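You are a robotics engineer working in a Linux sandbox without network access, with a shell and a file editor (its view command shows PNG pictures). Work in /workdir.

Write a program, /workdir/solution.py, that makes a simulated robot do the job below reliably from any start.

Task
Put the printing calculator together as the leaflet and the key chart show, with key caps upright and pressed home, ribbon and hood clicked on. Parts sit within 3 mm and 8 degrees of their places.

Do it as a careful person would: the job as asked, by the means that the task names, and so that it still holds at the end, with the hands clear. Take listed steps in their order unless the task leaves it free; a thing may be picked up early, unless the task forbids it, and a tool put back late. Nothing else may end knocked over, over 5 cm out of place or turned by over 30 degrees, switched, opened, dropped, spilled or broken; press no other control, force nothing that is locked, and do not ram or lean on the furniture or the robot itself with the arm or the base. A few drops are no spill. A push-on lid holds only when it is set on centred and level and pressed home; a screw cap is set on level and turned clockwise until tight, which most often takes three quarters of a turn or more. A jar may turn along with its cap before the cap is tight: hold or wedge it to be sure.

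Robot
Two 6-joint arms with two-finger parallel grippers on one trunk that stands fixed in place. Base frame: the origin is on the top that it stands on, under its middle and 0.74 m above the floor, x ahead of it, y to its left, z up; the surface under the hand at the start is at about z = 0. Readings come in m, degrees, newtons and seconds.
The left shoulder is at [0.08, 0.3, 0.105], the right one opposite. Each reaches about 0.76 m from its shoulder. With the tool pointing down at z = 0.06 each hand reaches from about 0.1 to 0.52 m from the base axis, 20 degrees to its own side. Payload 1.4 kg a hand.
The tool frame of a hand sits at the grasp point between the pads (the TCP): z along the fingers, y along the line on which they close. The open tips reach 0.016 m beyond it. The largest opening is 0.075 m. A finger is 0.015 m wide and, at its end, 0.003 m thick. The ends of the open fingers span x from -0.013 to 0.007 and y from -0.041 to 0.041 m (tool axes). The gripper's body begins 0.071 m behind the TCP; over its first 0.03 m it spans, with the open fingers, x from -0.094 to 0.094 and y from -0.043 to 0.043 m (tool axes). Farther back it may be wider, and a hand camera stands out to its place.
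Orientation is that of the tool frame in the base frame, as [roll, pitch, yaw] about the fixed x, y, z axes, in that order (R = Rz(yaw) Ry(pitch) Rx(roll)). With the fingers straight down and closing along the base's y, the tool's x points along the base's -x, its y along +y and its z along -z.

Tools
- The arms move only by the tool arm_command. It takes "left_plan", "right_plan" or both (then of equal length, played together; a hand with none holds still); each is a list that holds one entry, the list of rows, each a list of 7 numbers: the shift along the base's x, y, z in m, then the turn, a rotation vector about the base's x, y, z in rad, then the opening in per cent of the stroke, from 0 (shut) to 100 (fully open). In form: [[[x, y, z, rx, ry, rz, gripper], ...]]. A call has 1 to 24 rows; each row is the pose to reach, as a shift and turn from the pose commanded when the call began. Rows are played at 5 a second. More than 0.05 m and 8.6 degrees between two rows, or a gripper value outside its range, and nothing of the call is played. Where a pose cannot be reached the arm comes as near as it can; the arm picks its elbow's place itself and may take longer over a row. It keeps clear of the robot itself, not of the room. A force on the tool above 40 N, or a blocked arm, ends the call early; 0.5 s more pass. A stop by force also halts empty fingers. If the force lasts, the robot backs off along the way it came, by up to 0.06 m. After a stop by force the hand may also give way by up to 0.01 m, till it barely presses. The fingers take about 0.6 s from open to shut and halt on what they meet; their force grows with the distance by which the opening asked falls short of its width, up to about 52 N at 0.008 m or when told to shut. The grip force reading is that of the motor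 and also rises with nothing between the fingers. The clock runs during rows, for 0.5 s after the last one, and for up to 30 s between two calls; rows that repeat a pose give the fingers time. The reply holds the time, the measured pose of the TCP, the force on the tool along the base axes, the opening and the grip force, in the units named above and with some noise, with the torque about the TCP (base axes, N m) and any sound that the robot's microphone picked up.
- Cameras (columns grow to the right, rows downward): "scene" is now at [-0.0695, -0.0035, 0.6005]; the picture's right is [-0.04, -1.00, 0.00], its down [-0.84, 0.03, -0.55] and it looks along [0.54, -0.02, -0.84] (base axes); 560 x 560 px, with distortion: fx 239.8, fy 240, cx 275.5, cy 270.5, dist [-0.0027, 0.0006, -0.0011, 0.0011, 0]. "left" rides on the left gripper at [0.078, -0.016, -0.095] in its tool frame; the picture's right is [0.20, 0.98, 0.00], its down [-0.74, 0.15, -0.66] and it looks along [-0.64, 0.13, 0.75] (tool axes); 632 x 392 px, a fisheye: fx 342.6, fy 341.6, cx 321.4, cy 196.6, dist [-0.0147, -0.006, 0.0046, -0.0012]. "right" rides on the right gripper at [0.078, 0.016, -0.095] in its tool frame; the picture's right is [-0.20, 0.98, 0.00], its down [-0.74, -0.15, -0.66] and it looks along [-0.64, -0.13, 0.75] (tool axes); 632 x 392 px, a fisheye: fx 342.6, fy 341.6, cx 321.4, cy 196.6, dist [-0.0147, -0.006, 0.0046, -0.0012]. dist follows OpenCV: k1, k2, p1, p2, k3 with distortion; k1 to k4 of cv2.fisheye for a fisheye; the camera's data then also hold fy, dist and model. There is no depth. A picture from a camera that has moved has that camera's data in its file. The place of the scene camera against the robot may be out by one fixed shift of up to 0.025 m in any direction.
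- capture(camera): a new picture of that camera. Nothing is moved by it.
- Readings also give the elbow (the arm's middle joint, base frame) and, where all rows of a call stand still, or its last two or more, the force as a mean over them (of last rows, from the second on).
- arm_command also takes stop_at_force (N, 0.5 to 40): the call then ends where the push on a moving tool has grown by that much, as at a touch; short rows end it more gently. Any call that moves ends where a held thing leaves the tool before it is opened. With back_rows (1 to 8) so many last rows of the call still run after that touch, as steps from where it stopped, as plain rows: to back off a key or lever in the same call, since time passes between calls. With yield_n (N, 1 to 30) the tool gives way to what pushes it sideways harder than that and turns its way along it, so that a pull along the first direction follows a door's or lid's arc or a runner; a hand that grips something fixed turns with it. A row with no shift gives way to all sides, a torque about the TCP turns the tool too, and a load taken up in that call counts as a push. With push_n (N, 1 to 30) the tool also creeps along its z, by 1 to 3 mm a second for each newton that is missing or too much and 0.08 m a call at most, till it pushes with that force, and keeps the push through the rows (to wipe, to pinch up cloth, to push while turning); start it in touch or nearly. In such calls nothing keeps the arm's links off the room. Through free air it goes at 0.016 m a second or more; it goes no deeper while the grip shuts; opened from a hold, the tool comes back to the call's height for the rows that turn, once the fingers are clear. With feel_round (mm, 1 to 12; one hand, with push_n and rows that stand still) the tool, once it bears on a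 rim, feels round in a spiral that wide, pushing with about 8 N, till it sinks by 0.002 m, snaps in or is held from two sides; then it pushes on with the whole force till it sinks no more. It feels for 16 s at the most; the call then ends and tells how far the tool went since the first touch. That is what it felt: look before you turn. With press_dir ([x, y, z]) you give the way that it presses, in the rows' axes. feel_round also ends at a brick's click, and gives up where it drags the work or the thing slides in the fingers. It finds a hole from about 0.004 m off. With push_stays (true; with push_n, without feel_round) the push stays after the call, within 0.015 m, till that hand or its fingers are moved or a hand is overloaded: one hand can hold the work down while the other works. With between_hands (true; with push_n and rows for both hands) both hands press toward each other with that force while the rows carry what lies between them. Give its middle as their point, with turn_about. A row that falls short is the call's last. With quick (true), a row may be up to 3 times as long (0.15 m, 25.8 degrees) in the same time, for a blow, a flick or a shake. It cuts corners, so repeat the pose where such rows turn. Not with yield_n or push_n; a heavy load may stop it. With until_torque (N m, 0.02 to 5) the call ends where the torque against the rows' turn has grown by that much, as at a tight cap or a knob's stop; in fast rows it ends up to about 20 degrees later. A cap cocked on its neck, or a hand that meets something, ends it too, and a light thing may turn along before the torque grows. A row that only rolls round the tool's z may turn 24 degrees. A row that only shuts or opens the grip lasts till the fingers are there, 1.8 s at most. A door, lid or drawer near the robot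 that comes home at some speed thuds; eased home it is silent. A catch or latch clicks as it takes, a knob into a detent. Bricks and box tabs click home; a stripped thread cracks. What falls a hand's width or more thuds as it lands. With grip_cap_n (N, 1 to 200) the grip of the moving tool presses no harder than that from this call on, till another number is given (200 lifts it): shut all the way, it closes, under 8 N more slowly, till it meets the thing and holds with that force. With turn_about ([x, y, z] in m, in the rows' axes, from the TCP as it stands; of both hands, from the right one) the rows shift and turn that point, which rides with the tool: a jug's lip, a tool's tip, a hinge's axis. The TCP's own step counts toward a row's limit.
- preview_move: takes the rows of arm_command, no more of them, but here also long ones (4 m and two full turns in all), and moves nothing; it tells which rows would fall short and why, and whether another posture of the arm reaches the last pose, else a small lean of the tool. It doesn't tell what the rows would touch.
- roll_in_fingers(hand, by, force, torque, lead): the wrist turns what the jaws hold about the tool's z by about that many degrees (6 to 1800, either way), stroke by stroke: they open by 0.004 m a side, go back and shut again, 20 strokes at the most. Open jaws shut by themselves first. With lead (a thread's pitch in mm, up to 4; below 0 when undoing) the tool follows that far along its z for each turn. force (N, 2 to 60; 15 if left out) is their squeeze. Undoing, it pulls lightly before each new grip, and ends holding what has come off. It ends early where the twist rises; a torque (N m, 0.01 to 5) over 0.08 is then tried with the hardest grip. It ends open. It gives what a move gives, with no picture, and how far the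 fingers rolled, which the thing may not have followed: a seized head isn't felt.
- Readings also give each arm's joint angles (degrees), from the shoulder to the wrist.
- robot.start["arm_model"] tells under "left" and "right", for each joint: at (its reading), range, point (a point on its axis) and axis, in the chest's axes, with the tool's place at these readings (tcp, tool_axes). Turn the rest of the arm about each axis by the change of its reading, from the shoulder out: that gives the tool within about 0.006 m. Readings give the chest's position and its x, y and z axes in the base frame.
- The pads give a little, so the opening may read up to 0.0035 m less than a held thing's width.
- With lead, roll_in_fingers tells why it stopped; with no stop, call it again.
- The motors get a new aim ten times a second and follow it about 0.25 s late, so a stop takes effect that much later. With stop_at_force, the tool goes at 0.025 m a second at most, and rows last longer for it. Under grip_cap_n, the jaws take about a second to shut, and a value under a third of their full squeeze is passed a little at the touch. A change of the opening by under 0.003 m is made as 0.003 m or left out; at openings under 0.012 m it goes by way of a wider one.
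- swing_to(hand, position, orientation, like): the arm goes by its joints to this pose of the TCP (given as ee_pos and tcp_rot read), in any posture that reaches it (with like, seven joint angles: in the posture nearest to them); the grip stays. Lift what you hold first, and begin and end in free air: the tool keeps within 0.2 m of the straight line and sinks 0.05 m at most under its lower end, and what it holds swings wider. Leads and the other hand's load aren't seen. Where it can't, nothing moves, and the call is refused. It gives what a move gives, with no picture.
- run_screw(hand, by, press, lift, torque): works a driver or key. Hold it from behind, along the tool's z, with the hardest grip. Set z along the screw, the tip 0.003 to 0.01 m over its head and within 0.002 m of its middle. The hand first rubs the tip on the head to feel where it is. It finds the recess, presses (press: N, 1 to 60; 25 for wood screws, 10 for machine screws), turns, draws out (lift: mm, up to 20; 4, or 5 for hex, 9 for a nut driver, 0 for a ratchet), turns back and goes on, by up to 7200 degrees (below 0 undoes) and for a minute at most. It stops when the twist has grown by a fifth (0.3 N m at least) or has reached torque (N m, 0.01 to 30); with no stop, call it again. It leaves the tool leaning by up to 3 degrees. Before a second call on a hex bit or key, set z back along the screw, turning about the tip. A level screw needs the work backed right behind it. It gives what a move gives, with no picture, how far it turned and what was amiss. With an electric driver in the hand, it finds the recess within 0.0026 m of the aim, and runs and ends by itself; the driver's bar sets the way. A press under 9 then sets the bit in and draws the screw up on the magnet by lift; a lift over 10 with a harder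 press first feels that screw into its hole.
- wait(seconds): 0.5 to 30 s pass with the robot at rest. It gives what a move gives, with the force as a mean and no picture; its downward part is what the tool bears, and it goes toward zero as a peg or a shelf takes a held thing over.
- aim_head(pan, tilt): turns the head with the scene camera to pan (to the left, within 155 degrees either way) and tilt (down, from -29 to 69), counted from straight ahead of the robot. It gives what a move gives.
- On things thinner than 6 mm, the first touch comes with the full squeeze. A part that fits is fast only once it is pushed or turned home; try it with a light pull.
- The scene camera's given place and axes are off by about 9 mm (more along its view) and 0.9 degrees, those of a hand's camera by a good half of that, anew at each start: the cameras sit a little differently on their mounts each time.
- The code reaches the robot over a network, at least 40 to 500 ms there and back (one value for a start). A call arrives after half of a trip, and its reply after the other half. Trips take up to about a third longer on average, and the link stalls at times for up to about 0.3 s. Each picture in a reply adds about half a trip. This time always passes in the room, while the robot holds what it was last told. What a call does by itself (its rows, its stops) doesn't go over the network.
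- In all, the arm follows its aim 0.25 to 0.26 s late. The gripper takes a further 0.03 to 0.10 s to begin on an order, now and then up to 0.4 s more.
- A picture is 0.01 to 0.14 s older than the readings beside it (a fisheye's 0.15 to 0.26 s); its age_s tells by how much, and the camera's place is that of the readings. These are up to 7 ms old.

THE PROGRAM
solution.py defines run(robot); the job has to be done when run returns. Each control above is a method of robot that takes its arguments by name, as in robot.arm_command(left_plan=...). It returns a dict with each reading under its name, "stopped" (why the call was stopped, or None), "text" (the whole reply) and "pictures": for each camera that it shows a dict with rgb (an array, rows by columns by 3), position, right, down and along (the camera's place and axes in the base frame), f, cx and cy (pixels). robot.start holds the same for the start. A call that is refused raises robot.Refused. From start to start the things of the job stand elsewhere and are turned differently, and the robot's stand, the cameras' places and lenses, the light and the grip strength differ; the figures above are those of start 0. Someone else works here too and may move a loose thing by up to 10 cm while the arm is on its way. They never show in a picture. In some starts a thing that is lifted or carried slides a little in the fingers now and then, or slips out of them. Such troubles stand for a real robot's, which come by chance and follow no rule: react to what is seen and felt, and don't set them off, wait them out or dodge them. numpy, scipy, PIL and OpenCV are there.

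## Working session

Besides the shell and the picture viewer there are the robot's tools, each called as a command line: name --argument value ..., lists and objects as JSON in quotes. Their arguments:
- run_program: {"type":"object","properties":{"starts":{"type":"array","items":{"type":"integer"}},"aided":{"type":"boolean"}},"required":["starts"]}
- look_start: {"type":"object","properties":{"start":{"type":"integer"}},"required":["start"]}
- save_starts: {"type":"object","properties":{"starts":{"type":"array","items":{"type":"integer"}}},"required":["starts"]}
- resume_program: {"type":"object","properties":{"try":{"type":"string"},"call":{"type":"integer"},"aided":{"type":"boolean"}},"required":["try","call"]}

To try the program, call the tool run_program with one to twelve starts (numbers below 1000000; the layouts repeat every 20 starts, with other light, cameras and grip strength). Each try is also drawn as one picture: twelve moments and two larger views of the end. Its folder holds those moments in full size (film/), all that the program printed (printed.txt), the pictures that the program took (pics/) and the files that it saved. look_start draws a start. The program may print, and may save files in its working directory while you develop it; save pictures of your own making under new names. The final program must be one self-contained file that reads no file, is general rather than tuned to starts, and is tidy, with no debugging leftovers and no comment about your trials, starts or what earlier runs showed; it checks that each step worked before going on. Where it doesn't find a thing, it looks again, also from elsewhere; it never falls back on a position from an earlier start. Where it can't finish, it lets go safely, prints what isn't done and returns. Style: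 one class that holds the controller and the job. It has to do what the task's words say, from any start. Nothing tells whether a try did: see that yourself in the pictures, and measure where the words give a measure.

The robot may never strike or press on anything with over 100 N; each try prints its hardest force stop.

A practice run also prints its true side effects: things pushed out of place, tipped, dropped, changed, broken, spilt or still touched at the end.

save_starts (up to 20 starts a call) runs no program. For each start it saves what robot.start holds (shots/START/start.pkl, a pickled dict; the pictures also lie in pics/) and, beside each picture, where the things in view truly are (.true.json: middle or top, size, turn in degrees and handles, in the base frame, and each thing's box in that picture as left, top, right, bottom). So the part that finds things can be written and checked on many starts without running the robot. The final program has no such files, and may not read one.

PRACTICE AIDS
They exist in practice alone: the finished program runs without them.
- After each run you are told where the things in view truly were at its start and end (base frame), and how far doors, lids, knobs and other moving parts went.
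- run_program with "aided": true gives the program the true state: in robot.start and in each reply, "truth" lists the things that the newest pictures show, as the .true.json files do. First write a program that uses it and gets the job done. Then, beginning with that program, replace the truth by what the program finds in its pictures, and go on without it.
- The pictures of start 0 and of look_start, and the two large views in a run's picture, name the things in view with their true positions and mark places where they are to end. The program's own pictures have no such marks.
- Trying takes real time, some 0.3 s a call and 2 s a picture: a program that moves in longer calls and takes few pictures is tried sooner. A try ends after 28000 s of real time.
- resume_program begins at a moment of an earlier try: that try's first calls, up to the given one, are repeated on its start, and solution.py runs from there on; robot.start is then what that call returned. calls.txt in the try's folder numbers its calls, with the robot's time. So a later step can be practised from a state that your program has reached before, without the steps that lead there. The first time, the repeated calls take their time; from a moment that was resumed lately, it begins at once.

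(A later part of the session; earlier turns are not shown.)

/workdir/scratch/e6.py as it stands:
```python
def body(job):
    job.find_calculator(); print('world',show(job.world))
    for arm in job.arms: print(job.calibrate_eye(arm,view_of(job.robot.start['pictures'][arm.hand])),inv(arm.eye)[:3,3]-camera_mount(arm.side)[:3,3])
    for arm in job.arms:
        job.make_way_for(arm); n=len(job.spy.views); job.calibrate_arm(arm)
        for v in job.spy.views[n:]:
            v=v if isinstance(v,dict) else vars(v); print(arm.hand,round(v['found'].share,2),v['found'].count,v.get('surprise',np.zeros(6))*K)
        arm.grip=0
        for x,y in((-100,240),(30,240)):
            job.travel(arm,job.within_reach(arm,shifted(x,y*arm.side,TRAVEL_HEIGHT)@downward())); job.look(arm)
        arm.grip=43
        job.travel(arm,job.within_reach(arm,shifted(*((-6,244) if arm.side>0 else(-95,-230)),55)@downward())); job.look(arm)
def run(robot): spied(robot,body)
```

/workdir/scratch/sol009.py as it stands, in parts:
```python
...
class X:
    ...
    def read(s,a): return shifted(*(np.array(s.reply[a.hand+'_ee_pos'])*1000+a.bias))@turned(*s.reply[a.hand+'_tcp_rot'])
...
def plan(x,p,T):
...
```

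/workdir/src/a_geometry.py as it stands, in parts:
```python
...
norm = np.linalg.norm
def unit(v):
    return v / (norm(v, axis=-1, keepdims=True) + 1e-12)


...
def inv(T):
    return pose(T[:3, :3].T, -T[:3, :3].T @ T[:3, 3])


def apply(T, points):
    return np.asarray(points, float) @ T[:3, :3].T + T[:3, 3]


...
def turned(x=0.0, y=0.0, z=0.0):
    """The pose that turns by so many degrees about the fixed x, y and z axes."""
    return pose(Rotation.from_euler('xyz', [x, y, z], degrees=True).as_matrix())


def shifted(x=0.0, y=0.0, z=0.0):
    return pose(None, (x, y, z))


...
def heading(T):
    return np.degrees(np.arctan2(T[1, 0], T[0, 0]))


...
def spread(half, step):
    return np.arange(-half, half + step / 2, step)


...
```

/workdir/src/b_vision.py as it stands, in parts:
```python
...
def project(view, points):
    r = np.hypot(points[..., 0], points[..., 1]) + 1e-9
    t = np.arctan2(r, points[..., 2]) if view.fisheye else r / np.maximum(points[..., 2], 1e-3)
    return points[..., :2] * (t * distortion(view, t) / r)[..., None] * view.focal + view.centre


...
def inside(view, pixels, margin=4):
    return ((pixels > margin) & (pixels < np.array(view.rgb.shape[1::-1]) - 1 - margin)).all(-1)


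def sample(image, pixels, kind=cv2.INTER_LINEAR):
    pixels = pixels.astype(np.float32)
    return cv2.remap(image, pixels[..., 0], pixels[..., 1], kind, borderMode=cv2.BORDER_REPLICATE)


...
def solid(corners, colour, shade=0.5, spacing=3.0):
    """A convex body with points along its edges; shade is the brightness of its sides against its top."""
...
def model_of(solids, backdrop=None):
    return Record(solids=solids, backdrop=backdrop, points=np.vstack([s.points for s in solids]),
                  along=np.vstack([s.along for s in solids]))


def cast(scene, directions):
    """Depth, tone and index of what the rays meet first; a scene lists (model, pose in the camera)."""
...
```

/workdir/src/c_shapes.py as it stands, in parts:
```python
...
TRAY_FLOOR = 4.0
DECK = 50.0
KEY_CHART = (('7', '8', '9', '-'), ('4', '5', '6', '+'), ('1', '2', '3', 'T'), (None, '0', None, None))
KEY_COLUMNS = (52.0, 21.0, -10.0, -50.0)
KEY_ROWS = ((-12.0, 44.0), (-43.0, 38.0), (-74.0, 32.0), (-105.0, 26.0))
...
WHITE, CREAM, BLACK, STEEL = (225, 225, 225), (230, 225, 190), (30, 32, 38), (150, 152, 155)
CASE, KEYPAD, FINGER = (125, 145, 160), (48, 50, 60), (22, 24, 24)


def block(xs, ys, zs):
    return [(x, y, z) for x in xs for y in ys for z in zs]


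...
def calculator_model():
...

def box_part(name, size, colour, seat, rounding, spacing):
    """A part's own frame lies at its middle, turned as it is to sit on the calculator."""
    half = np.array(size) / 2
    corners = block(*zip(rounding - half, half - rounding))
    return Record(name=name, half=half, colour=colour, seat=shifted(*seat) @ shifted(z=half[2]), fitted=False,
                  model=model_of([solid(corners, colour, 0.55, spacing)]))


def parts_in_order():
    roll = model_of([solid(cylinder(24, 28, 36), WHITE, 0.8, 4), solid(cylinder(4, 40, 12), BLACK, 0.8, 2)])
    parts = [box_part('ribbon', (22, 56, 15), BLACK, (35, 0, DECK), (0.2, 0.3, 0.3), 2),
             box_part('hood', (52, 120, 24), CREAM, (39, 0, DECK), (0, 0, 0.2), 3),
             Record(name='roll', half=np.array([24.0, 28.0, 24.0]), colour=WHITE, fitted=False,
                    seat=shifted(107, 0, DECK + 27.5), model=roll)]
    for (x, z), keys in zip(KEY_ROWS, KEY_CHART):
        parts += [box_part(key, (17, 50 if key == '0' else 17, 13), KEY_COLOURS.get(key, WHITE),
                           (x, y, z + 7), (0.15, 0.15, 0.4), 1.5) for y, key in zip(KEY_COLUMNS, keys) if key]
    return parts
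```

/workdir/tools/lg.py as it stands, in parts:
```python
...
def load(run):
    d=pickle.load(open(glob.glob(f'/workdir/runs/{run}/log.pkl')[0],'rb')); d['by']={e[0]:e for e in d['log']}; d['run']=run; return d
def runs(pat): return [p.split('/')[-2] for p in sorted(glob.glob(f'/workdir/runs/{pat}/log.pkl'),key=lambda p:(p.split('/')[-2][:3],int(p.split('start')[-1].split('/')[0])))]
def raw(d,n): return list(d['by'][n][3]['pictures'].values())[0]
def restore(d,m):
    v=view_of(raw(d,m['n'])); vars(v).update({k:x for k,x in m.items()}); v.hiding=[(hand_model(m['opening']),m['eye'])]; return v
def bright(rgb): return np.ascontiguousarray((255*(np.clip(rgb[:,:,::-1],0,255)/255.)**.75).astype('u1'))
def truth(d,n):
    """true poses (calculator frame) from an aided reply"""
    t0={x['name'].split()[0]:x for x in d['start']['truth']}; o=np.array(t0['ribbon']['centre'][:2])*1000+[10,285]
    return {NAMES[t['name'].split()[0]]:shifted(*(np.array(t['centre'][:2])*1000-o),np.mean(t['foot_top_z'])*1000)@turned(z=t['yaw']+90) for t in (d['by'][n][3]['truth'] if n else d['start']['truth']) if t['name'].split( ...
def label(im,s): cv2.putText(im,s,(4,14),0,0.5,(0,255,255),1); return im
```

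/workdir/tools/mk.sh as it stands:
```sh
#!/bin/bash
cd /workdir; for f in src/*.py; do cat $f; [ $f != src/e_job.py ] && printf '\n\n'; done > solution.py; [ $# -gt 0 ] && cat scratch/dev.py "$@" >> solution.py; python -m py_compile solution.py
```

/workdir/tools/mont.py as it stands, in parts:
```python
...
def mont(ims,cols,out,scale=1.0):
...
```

View /workdir/scratch/z.png

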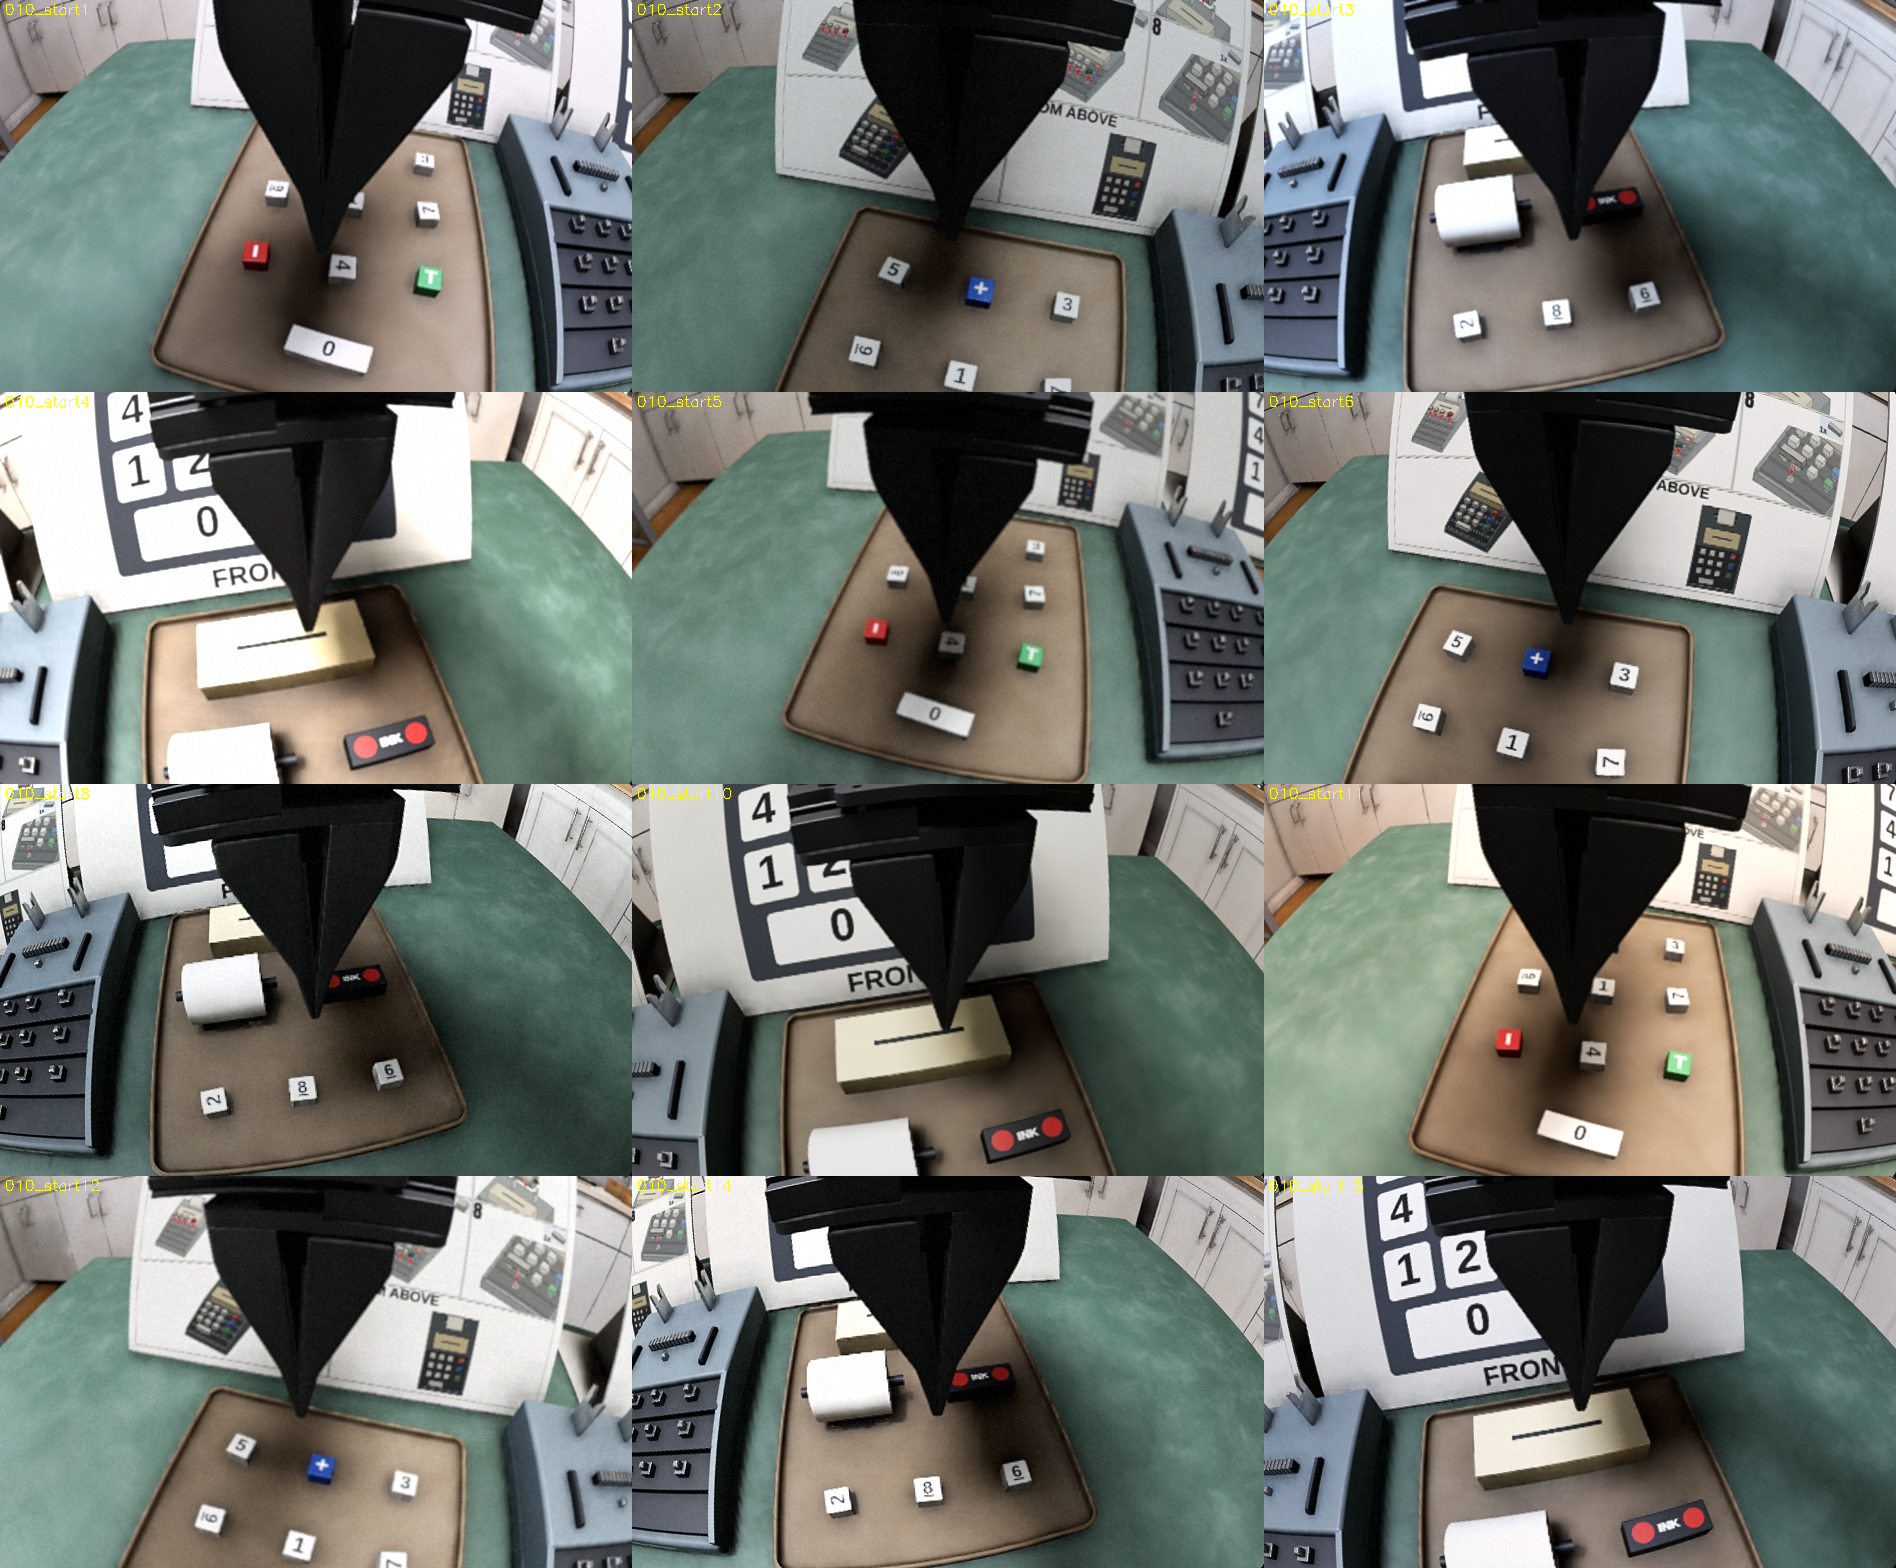

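```bash
cd /workdir && cat > src/d_spot.py <<'E'
# ---------------------------------------------------------------- finding loose parts

def flattened(view, T, half, step):
    """The pixels of a patch in the plane z = 0 of a pose in the camera; its x runs up and its y to the left."""
    x, y = np.meshgrid(-spread(half[0], step), -spread(half[1], step), indexing='ij')
    points = apply(T, np.dstack([x, y, 0 * x]))
    return points, project(view, points)


def print_image(marks, half, step, blur):
    """Strokes, each a width and a run of points (to the right, upward), as ink on a patch."""
    fine = np.zeros([round(2 * h / step + 1) * 4 for h in half], np.uint8)
    for width, *path in marks:
        points = (np.reshape(path, (-1, 2)) * [1, -1] / step * 4 + np.array(fine.shape[::-1]) / 2 - 0.5) * 16
        cv2.polylines(fine, [np.round(points).astype(np.int32)], False, 255, round(width / step * 4), cv2.LINE_AA, 4)
    return cv2.GaussianBlur(cv2.resize(fine, None, fx=0.25, fy=0.25, interpolation=cv2.INTER_AREA).astype(np.float32),
                            (0, 0), blur / step)


def print_match(view, part, T):
    """How well the top of a thing at T shows the part's print, from -1 to 1."""
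    step, half = 0.5, np.array(part.label)
    _, pixels = flattened(view, T @ shifted(z=part.half[2]), half + 1.5, step)
    patch = np.log(sample(view.rgb, pixels, cv2.INTER_CUBIC).min(2).clip(0) + 14)
    ink = print_image(part.marks, half, step, 1.1 * norm(T[:3, 3]) / view.focal[0])
    patch, ink = (image - cv2.GaussianBlur(image, (0, 0), 3 / step) for image in (patch, ink))
    return cv2.matchTemplate(patch, ink if min(part.colour) < 128 else -ink, cv2.TM_CCOEFF_NORMED).max()


def blobs(view, half, level, count):
    """Places, in the calculator's frame, where something of this size stands out from all four sides."""
    step, eye = 2.0, inv(view.frame)[:3, 3]
    middle = shifted(*eye[:2], level)
    points, pixels = flattened(view, view.frame @ middle, (320, 320), step)
    coarse = unit(points[::2, ::2])
    hidden = (cast(view.hiding, coarse.reshape(-1, 3))[2] >= 0).reshape(coarse.shape[:2])
    hidden = cv2.resize(cv2.dilate(hidden.astype(np.uint8), None), points.shape[:2])
    known = (inside(view, pixels, 1) & (points[..., 2] > 0) & (hidden == 0)).astype(np.float32)[..., None]
    colour = np.log(sample(view.rgb, pixels) + 14)
    image = np.dstack([(2.5 * colour - 2 * colour.mean(2, keepdims=True)) * known, known])
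    size, centre = known.shape[:2], (np.array(known.shape[:2]) - 1) / 2
    inner, outer = np.round(1.6 * half[:2] / step).astype(int), np.round((half[:2] + half[2] + 4) / step).astype(int)
    yaws = np.arange(0, 90, 45) if half[0] == half[1] else np.arange(0, 180, 15)
    scores = []
    for yaw in yaws:
        turn = cv2.getRotationMatrix2D(centre, -float(yaw), 1)
        level_image = cv2.warpAffine(image, turn, size)
        core = cv2.blur(level_image, inner[::-1])
        contrasts = []
        for axis, band in enumerate(((inner[1], 3), (3, inner[0]))):
            for sign in (1, -1):
                side = np.roll(cv2.blur(level_image, band), sign * outer[axis], axis)
                change = core[..., :3] / (core[..., 3:] + 1e-6) - side[..., :3] / (side[..., 3:] + 1e-6)
                contrasts.append(np.where(side[..., 3] > 0.2, norm(change, axis=2), np.nan))
        contrasts = np.sort(np.nan_to_num(contrasts, nan=9), axis=0)
        score = np.where((core[..., 3] > 0.6) & (contrasts[1] < 9), contrasts[0], 0)
        scores.append(cv2.warpAffine(score.astype(np.float32), turn, size, flags=cv2.WARP_INVERSE_MAP))
    best, found = cv2.GaussianBlur(np.max(scores, 0), (0, 0), 1.5), []
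    while len(found) < count and best.max() > 0.08:
        row, column = np.unravel_index(best.argmax(), size)
        yaw = yaws[np.argmax([score[row, column] for score in scores])]
        found.append(middle @ shifted(*(centre - [row, column]) * step) @ turned(z=yaw))
        cv2.circle(best, (int(column), int(row)), int(outer.min()), 0, -1)
    return found
E
python - <<'E'
s=open('/workdir/src/c_shapes.py').read()
s=s[:s.index('def box_part')]+'''def box_part(name, size, colour, seat, rounding, spacing):
    """A part's own frame lies at its middle, turned as it is to sit on the calculator."""
    half = np.array(size) / 2
    corners = block(*zip(rounding - half, half - rounding))
    return Record(name=name, half=half, colour=colour, seat=shifted(*seat) @ shifted(z=half[2]), fitted=False,
                  marks=PRINTS[name], label=dict(ribbon=(5, 8), hood=(8, 42)).get(name, (6.5, 6)),
                  model=model_of([solid(corners, colour, 0.55, spacing)]))


'''+s[s.index('def parts_in_order'):]
s=s.replace('''def block(xs''','''UNDERLINE = (1.0, -3, -4.7, 3, -4.7)
PRINTS = {
    '0': [(1.3, 0, 4.6, 1.8, 3.7, 2.6, 1.4, 2.6, -1.4, 1.8, -3.7, 0, -4.6, -1.8, -3.7, -2.6, -1.4, -2.6, 1.4,
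           -1.8, 3.7, 0, 4.6)],
    '1': [(1.3, -2.4, 3, 0.2, 4.5, 0.2, -4.5), (1.1, -2.6, -4.6, 2.8, -4.6)],
    '2': [(1.3, -2.5, 2.7, -1.7, 4.1, 0, 4.6, 1.8, 4, 2.4, 2.3, 1.5, 0.3, -1.6, -2.4, -2.7, -4.5, 2.7, -4.5)],
    '3': [(1.3, -2.5, 2.8, -1.6, 4.2, 0, 4.6, 1.8, 4, 2.4, 2.4, 1.5, 0.7, -0.6, 0.1, 1.7, -0.5, 2.7, -2.2, 2, -4,
           0, -4.6, -1.8, -4.1, -2.7, -2.6)],
    '4': [(1.2, 1.6, -4.6, 1.6, 4.5, -3, -2.2, 3.1, -2.2)],
    '5': [(1.3, 2.3, 4.5, -2, 4.5, -2.3, 0.1, 0.3, 1.2, 2.1, 0.3, 2.7, -1.7, 2, -3.8, 0, -4.6, -1.8, -4.1, -2.6, -2.9)],
    '6': [(1.1, 1.9, 3.9, 0.2, 4.9, -1.4, 4, -2.1, 1.2, -1.6, -1.6, 0.1, -2.6, 1.6, -2, 2.2, -0.2, 1.6, 1.5, 0.2, 2.1,
           -2, 0.8), UNDERLINE],
    '7': [(1.3, -2.7, 4.5, 2.7, 4.5, 0.9, 1.3, -0.3, -1.7, -0.7, -4.6)],
    '8': [(1.1, 0, 1.3, -1.9, 2.4, -1.7, 4.2, 0, 4.9, 1.7, 4.2, 1.9, 2.4, 0, 1.3, -2.1, 0.2, -1.9, -1.9, 0, -2.6,
           1.9, -1.9, 2.1, 0.2, 0, 1.3), UNDERLINE],
    '9': [(1.1, -1.9, -1.6, -0.2, -2.6, 1.4, -1.7, 2.1, 1.1, 1.6, 3.9, -0.1, 4.9, -1.6, 4.3, -2.2, 2.5, -1.6, 0.8,
           -0.2, 0.2, 2, 1.5), UNDERLINE],
    '-': [(2.2, -3.7, 0, 3.7, 0)],
    '+': [(2.2, -3.7, 0, 3.7, 0), (2.2, 0, -3.7, 0, 3.7)],
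    'T': [(2, -3.8, 4.3, 3.8, 4.3), (2.4, 0, 4, 0, -4.2)],
    'ribbon': [(1.2, -6, 2.5, -6, -2.5), (1.2, -3.5, -2.5, -3.5, 2.5, 0.2, -2.5, 0.2, 2.5), (1.2, 2.8, 2.5, 2.8, -2.5),
               (1.2, 6.2, 2.5, 3.2, 0, 6.4, -2.5)],
    'hood': [(3, -30, 0, 30, 0)],
}


def block(xs''',1)
open('/workdir/src/c_shapes.py','w').write(s)
E
tools/mk.sh scratch/e6.py; cat > scratch/d1.py <<'E'
import sys; sys.path.insert(0,'/workdir/tools')
from lg import *
parts={p.name:p for p in parts_in_order()}; calc=calculator_model()
ims=[]; rank={}
for i,r in enumerate(runs('010*')):
    d=load(r)
    for j in(3,4,5,9,10,11):
        m=d['views'][j]; v=restore(d,m); v.hiding.append((calc,v.frame)); tr=truth(d,m['n']); im=bright(raw(d,m['n'])['rgb']); t0=time.time()
        for k,col,cnt in(('1',(0,255,0),14),('0',(255,0,0),4),('ribbon',(0,0,255),4),('hood',(0,255,255),4),('roll',(255,0,255),4)):
            p=parts[k]; B=blobs(v,p.half,4+p.half[2],cnt)
            for q,b in enumerate(B):
                u=project(v,apply(v.frame@b,[(0,-p.half[1],0),(0,p.half[1],0)])).astype(int); cv2.line(im,tuple(u[0]),tuple(u[1]),col,2 if q==0 or k=='1' else 1)
            for name,T in tr.items():
                if (parts[name].half==p.half).all():
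                    P=apply(v.frame@T,block(*zip(-p.half,p.half)))
                    if inside(v,project(v,P)).all() and (cast(v.hiding,unit(P))[2]<0).all() and norm(P[0])<340:
                        e=[norm((b-T)[:2,3]) for b in B] or [99]; rank.setdefault(k,[]).append((np.argmin(e),min(e),(heading(B[np.argmin(e)])-heading(T)+90)%180-90 if B else 0))
        if j==(3,4,5,9,10,11)[i%6]: ims.append(label(np.ascontiguousarray(im[::-1,::-1]),r))
print(time.time()-t0)
for k,a in rank.items(): a=np.array(a); print(k,len(a),'rank',np.bincount(a[:,0].astype(int)),'err',np.percentile(a[:,1],[50,90,98,100]),np.percentile(abs(a[:,2]),[50,90,100]))
mont(ims,3,'/workdir/scratch/z.png')
E
python scratch/d1.py
```

```text
1.6178770065307617
1 264 rank [47 23  7 10  8 14 12 22 21 19 27 21 20 13] err [ 6.32 63.94 67.04 81.63] [48. 86. 90.]
0 11 rank [2 6 1 2] err [ 7.28 89.61 91.62 92.12] [11. 67. 80.]
roll 12 rank [2 1 2 7] err [ 98.23 110.56 112.8  113.18] [60. 90. 90.]
hood 12 rank [1 4 4 3] err [ 74.83 271.85 286.46 288.97] [37.5 73.5 90. ]
ribbon 7 rank [0 3 2 2] err [230.67 378.19 378.35 378.39] [15. 66. 75.]
```

View /workdir/scratch/z.png

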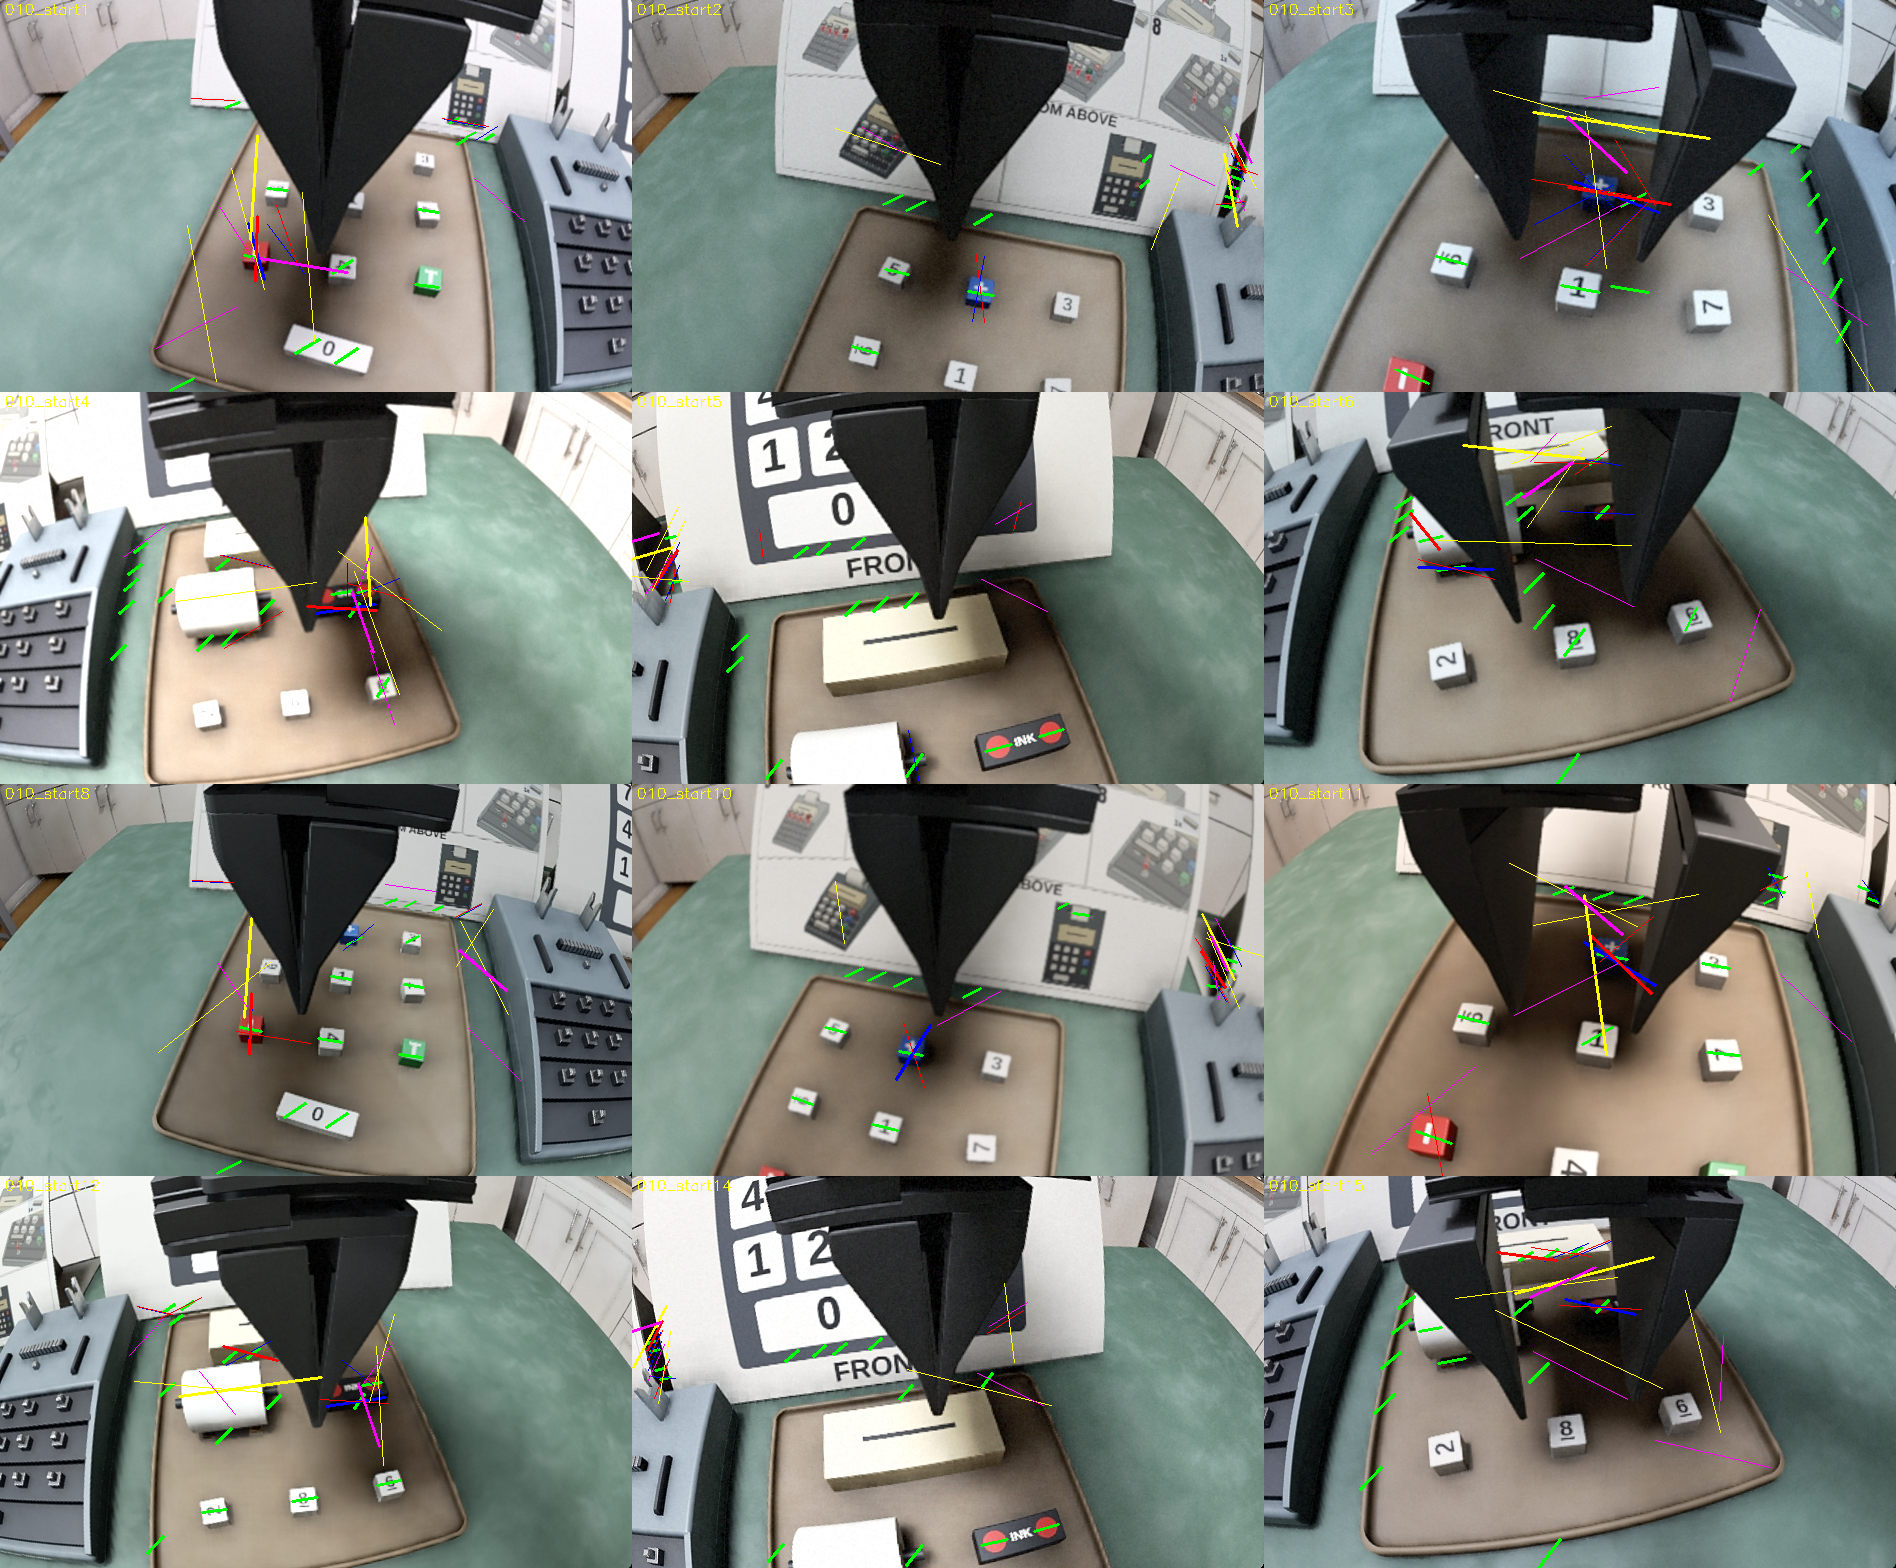

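```bash
cd /workdir && python - <<'E'
s=open('/workdir/src/d_spot.py').read()
s=s[:s.index('def blobs')]+'''def tint(rgb):
    """Colour on a scale where hue counts for more than light and shade."""
    level = np.log(np.add(rgb, 14.0))
    return 3 * level - 2 * level.mean(-1, keepdims=True)


def plan_view(view, level, step=2.0):
    """The table around the camera as seen from straight above, and where it is in plain sight."""
    middle = shifted(*inv(view.frame)[:2, 3], level)
    points, pixels = flattened(view, view.frame @ middle, (300, 300), step)
    coarse = unit(points[::2, ::2])
    hidden = (cast(view.hiding, coarse.reshape(-1, 3))[2] >= 0).reshape(coarse.shape[:2])
    hidden = cv2.resize(cv2.dilate(hidden.astype(np.uint8), None), points.shape[:2])
    known = inside(view, pixels, 1) & (hidden == 0) & (apply(inv(view.frame), points)[..., 0] < BOARD_FOOT)
    return Record(middle=middle, step=step, tint=tint(sample(view.rgb, pixels)), known=known)


def blobs(plan, part, count):
    """Poses at which something of the part's size and colour stands out from the ground on every side."""
    image = np.dstack([plan.known * (plan.tint @ unit(tint(part.colour) - tint(GROUND))), plan.known]).astype('f4')
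    size, centre = plan.known.shape, (np.array(plan.known.shape) - 1) / 2
    inner = np.round(1.7 * part.half[:2] / plan.step).astype(int)
    outer = np.round((part.half[:2] + 0.6 * part.half[2] + 5) / plan.step).astype(int)
    yaws = np.arange(0, 90, 45) if inner[0] == inner[1] else np.arange(0, 180, 15)
    scores = []
    for yaw in yaws:
        turn = cv2.getRotationMatrix2D(centre, -float(yaw), 1)
        squared = cv2.warpAffine(image, turn, size)
        boxes = np.array([cv2.blur(squared, inner[::-1])] + [
            np.roll(cv2.blur(squared, band), sign * outer[axis], axis)
            for axis, band in enumerate(((inner[1], 3), (3, inner[0]))) for sign in (1, -1)])
        means, seen = boxes[..., 0] / (boxes[..., 1] + 1e-6), boxes[..., 1] > 0.2
        contrasts = np.where(seen[1:], means[0] - means[1:], np.nan)
        score = np.fmin.reduce(contrasts) + np.nansum(contrasts, 0) / 8
        score = np.where((boxes[0, ..., 1] > 0.6) & (seen.sum(0) > 3), score, 0)
        scores.append(cv2.warpAffine(score.astype('f4'), turn, size, flags=cv2.WARP_INVERSE_MAP))
    best, found = cv2.GaussianBlur(np.max(scores, 0), (0, 0), 1.5), []
    while len(found) < count and best.max() > 0.15:
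        row, column = np.unravel_index(best.argmax(), size)
        yaw = yaws[np.argmax([score[row, column] for score in scores])]
        found.append(plan.middle @ shifted(*(centre - [row, column]) * plan.step) @ turned(z=yaw))
        cv2.circle(best, (int(column), int(row)), int(1.3 * outer.min()), 0, -1)
    return found
'''
open('/workdir/src/d_spot.py','w').write(s)
s=open('/workdir/src/c_shapes.py').read()
s=s.replace("DECK = 50.0\n","DECK = 50.0\nBOARD_FOOT = 134.0\n").replace("CASE, KEYPAD, FINGER = (125, 145, 160), (48, 50, 60), (22, 24, 24)","CASE, KEYPAD, FINGER, GROUND = (125, 145, 160), (48, 50, 60), (22, 24, 24), (125, 115, 95)")
open('/workdir/src/c_shapes.py','w').write(s)
s=open('/workdir/scratch/d1.py').read()
s=s.replace("for k,col,cnt in(('1',(0,255,0),14),","for k,col,cnt in(('1',(0,255,0),14),('+',(255,255,0),3),('-',(255,255,0),3),('T',(255,255,0),3),").replace("B=blobs(v,p.half,4+p.half[2],cnt)","B=blobs(plan_view(v,4+p.half[2]),p,cnt)").replace("if (parts[name].half==p.half).all():","if (parts[name].half==p.half).all() and parts[name].colour==p.colour:")
open('/workdir/scratch/d1.py','w').write(s)
E
tools/mk.sh scratch/e6.py; python scratch/d1.py
```

```text
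0.5236883163452148
1 207 rank [41 39 44 32 29 16  4  2] err [ 5.28  8.19  9.74 11.7 ] [47. 86. 90.]
- 23 rank [23] err [4.01 6.4  6.86 6.86] [81. 83. 85.]
T 12 rank [12] err [4.91 7.16 7.49 7.57] [6.  7.9 9. ]
0 11 rank [11] err [4.83 5.96 7.67 8.09] [ 7.  9. 11.]
+ 22 rank [22] err [6.19 7.62 8.34 8.37] [ 1.  44.8 47. ]
roll 12 rank [12] err [ 8.5  11.85 12.49 12.64] [15. 15. 15.]
hood 12 rank [10  0  0  2] err [24.87 26.87 27.73 27.96] [15.  55.5 75. ]
ribbon 7 rank [7] err [62.35 63.79 65.32 65.71] [90. 90. 90.]
```

```bash
cd /workdir && sed -i "s/if j==(3,4,5,9,10,11)\[i%6\]:/if j==10 and i%2==0:/" scratch/d1.py && python scratch/d1.py >/dev/null
```

```text
(no output)
```

View /workdir/scratch/z.png

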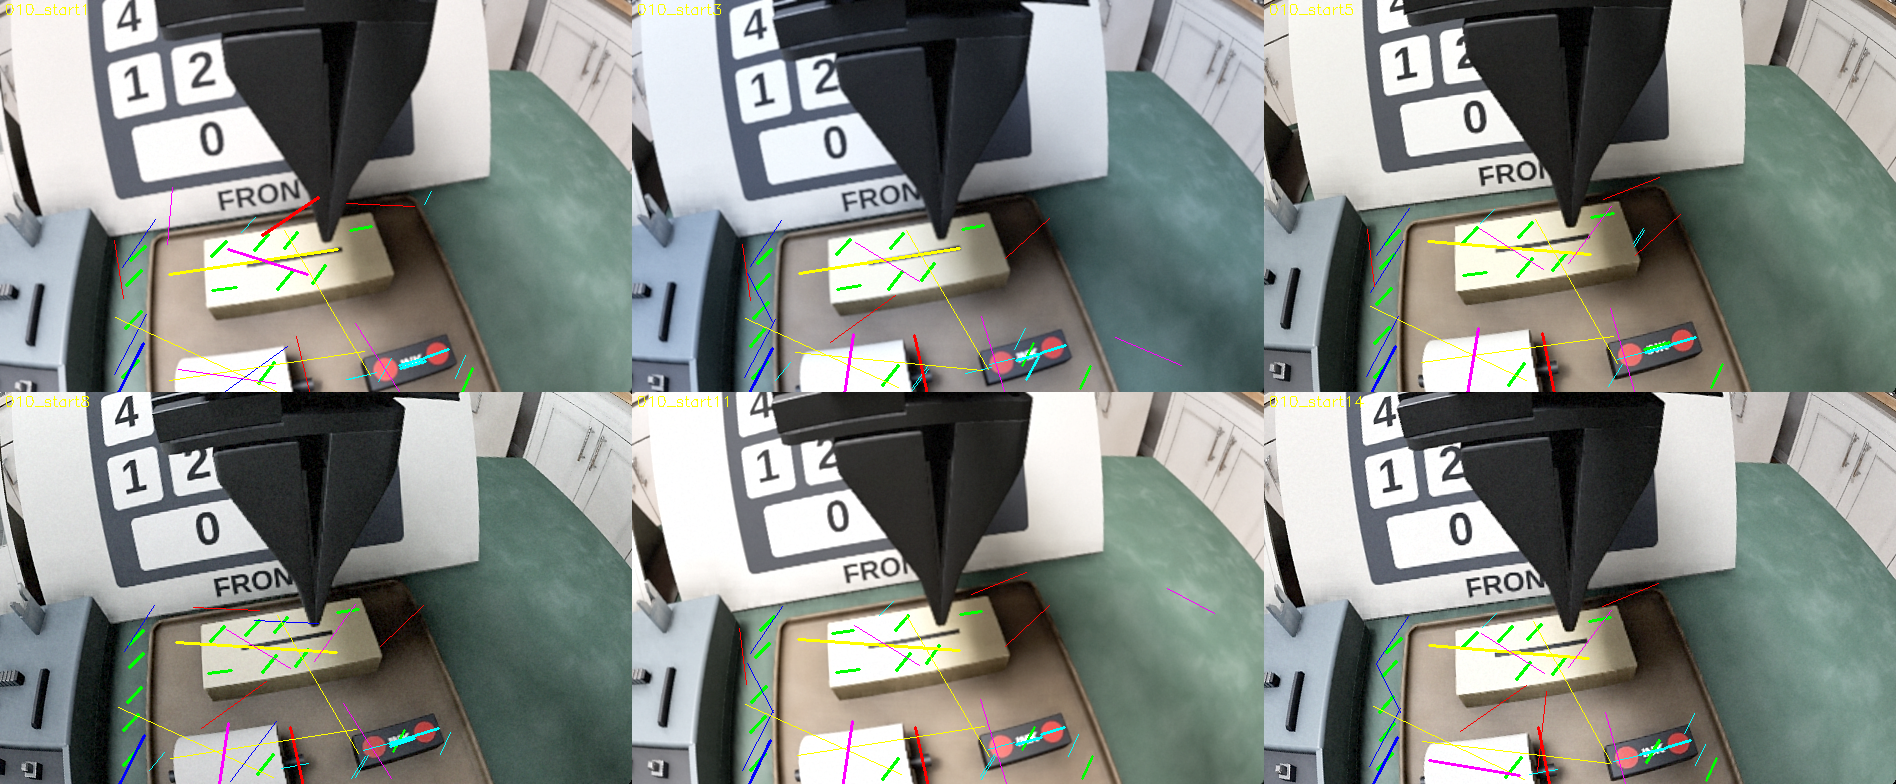

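```bash
cd /workdir && python - <<'E'
s=open('/workdir/src/d_spot.py').read()
s=s[:s.index('def blobs')]+'''def blobs(plan, part, count):
    """Poses at which something of the part's size and colour stands out from the ground on every side."""
    image = np.dstack([plan.known * (plan.tint @ unit(tint(part.colour) - tint(GROUND))), plan.known]).astype('f4')
    size, centre = plan.known.shape, (np.array(plan.known.shape) - 1) / 2
    length = np.round(1.6 * part.half[:2] / plan.step).astype(int)
    reach = np.round(np.add.outer(part.half[:2], [-6, 0.5 * part.half[2] + 6]) / plan.step).astype(int)
    yaws = np.arange(0, 90, 45) if length[0] == length[1] else np.arange(0, 180, 15)
    scores = []
    for yaw in yaws:
        turn = cv2.getRotationMatrix2D(centre, -float(yaw), 1)
        squared = cv2.warpAffine(image, turn, size)
        strips = np.array([[np.roll(blurred, sign * offset, axis) for offset in reach[axis]]
                           for axis, blurred in enumerate((cv2.blur(squared, (length[1], 5)),
                                                           cv2.blur(squared, (5, length[0])))) for sign in (1, -1)])
        means, seen = strips[..., 0] / (strips[..., 1] + 1e-6), (strips[..., 1] > 0.25).all(1)
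        contrasts = np.where(seen, np.tanh(means[:, 0] - means[:, 1]), 0.2)
        score = np.where(seen.sum(0) > 2, contrasts.min(0) + contrasts.mean(0) / 2, 0)
        scores.append(cv2.warpAffine(score.astype('f4'), turn, size, flags=cv2.WARP_INVERSE_MAP))
    best, found = cv2.GaussianBlur(np.max(scores, 0), (0, 0), 1.5), []
    while len(found) < count and best.max() > 0.15:
        row, column = np.unravel_index(best.argmax(), size)
        yaw = yaws[np.argmax([score[row, column] for score in scores])]
        found.append(plan.middle @ shifted(*(centre - [row, column]) * plan.step) @ turned(z=yaw))
        cv2.circle(best, (int(column), int(row)), int(1.3 * reach[:, 1].min()), 0, -1)
    return found
'''
open('/workdir/src/d_spot.py','w').write(s)
E
tools/mk.sh scratch/e6.py; sed -i "s/^ims=\[\]; rank={}/parts['ribbon'].colour=(90,32,38); ims=[]; rank={}/" scratch/d1.py; python scratch/d1.py
```

```text
0.5301580429077148
1 207 rank [43 42 50 30 24 14  1  1  0  0  2] err [ 5.4   7.76  9.36 11.7 ] [48. 86. 90.]
- 23 rank [23] err [4.19 6.57 6.86 6.86] [82.  83.8 85. ]
T 12 rank [12] err [5.82 7.54 8.76 9.09] [ 6.5 51.9 54. ]
0 11 rank [11] err [4.4  5.64 6.01 6.11] [ 7.  8. 11.]
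+ 22 rank [22] err [6.08 8.62 9.34 9.41] [ 1.  43.9 45. ]
roll 12 rank [12] err [ 8.06 11.09 11.33 11.4 ] [15. 15. 15.]
hood 12 rank [12] err [ 9.87 12.53 24.03 27.2 ] [0. 0. 0.]
ribbon 7 rank [2 3 2] err [5.93 7.31 7.44 7.48] [0. 0. 0.]
```

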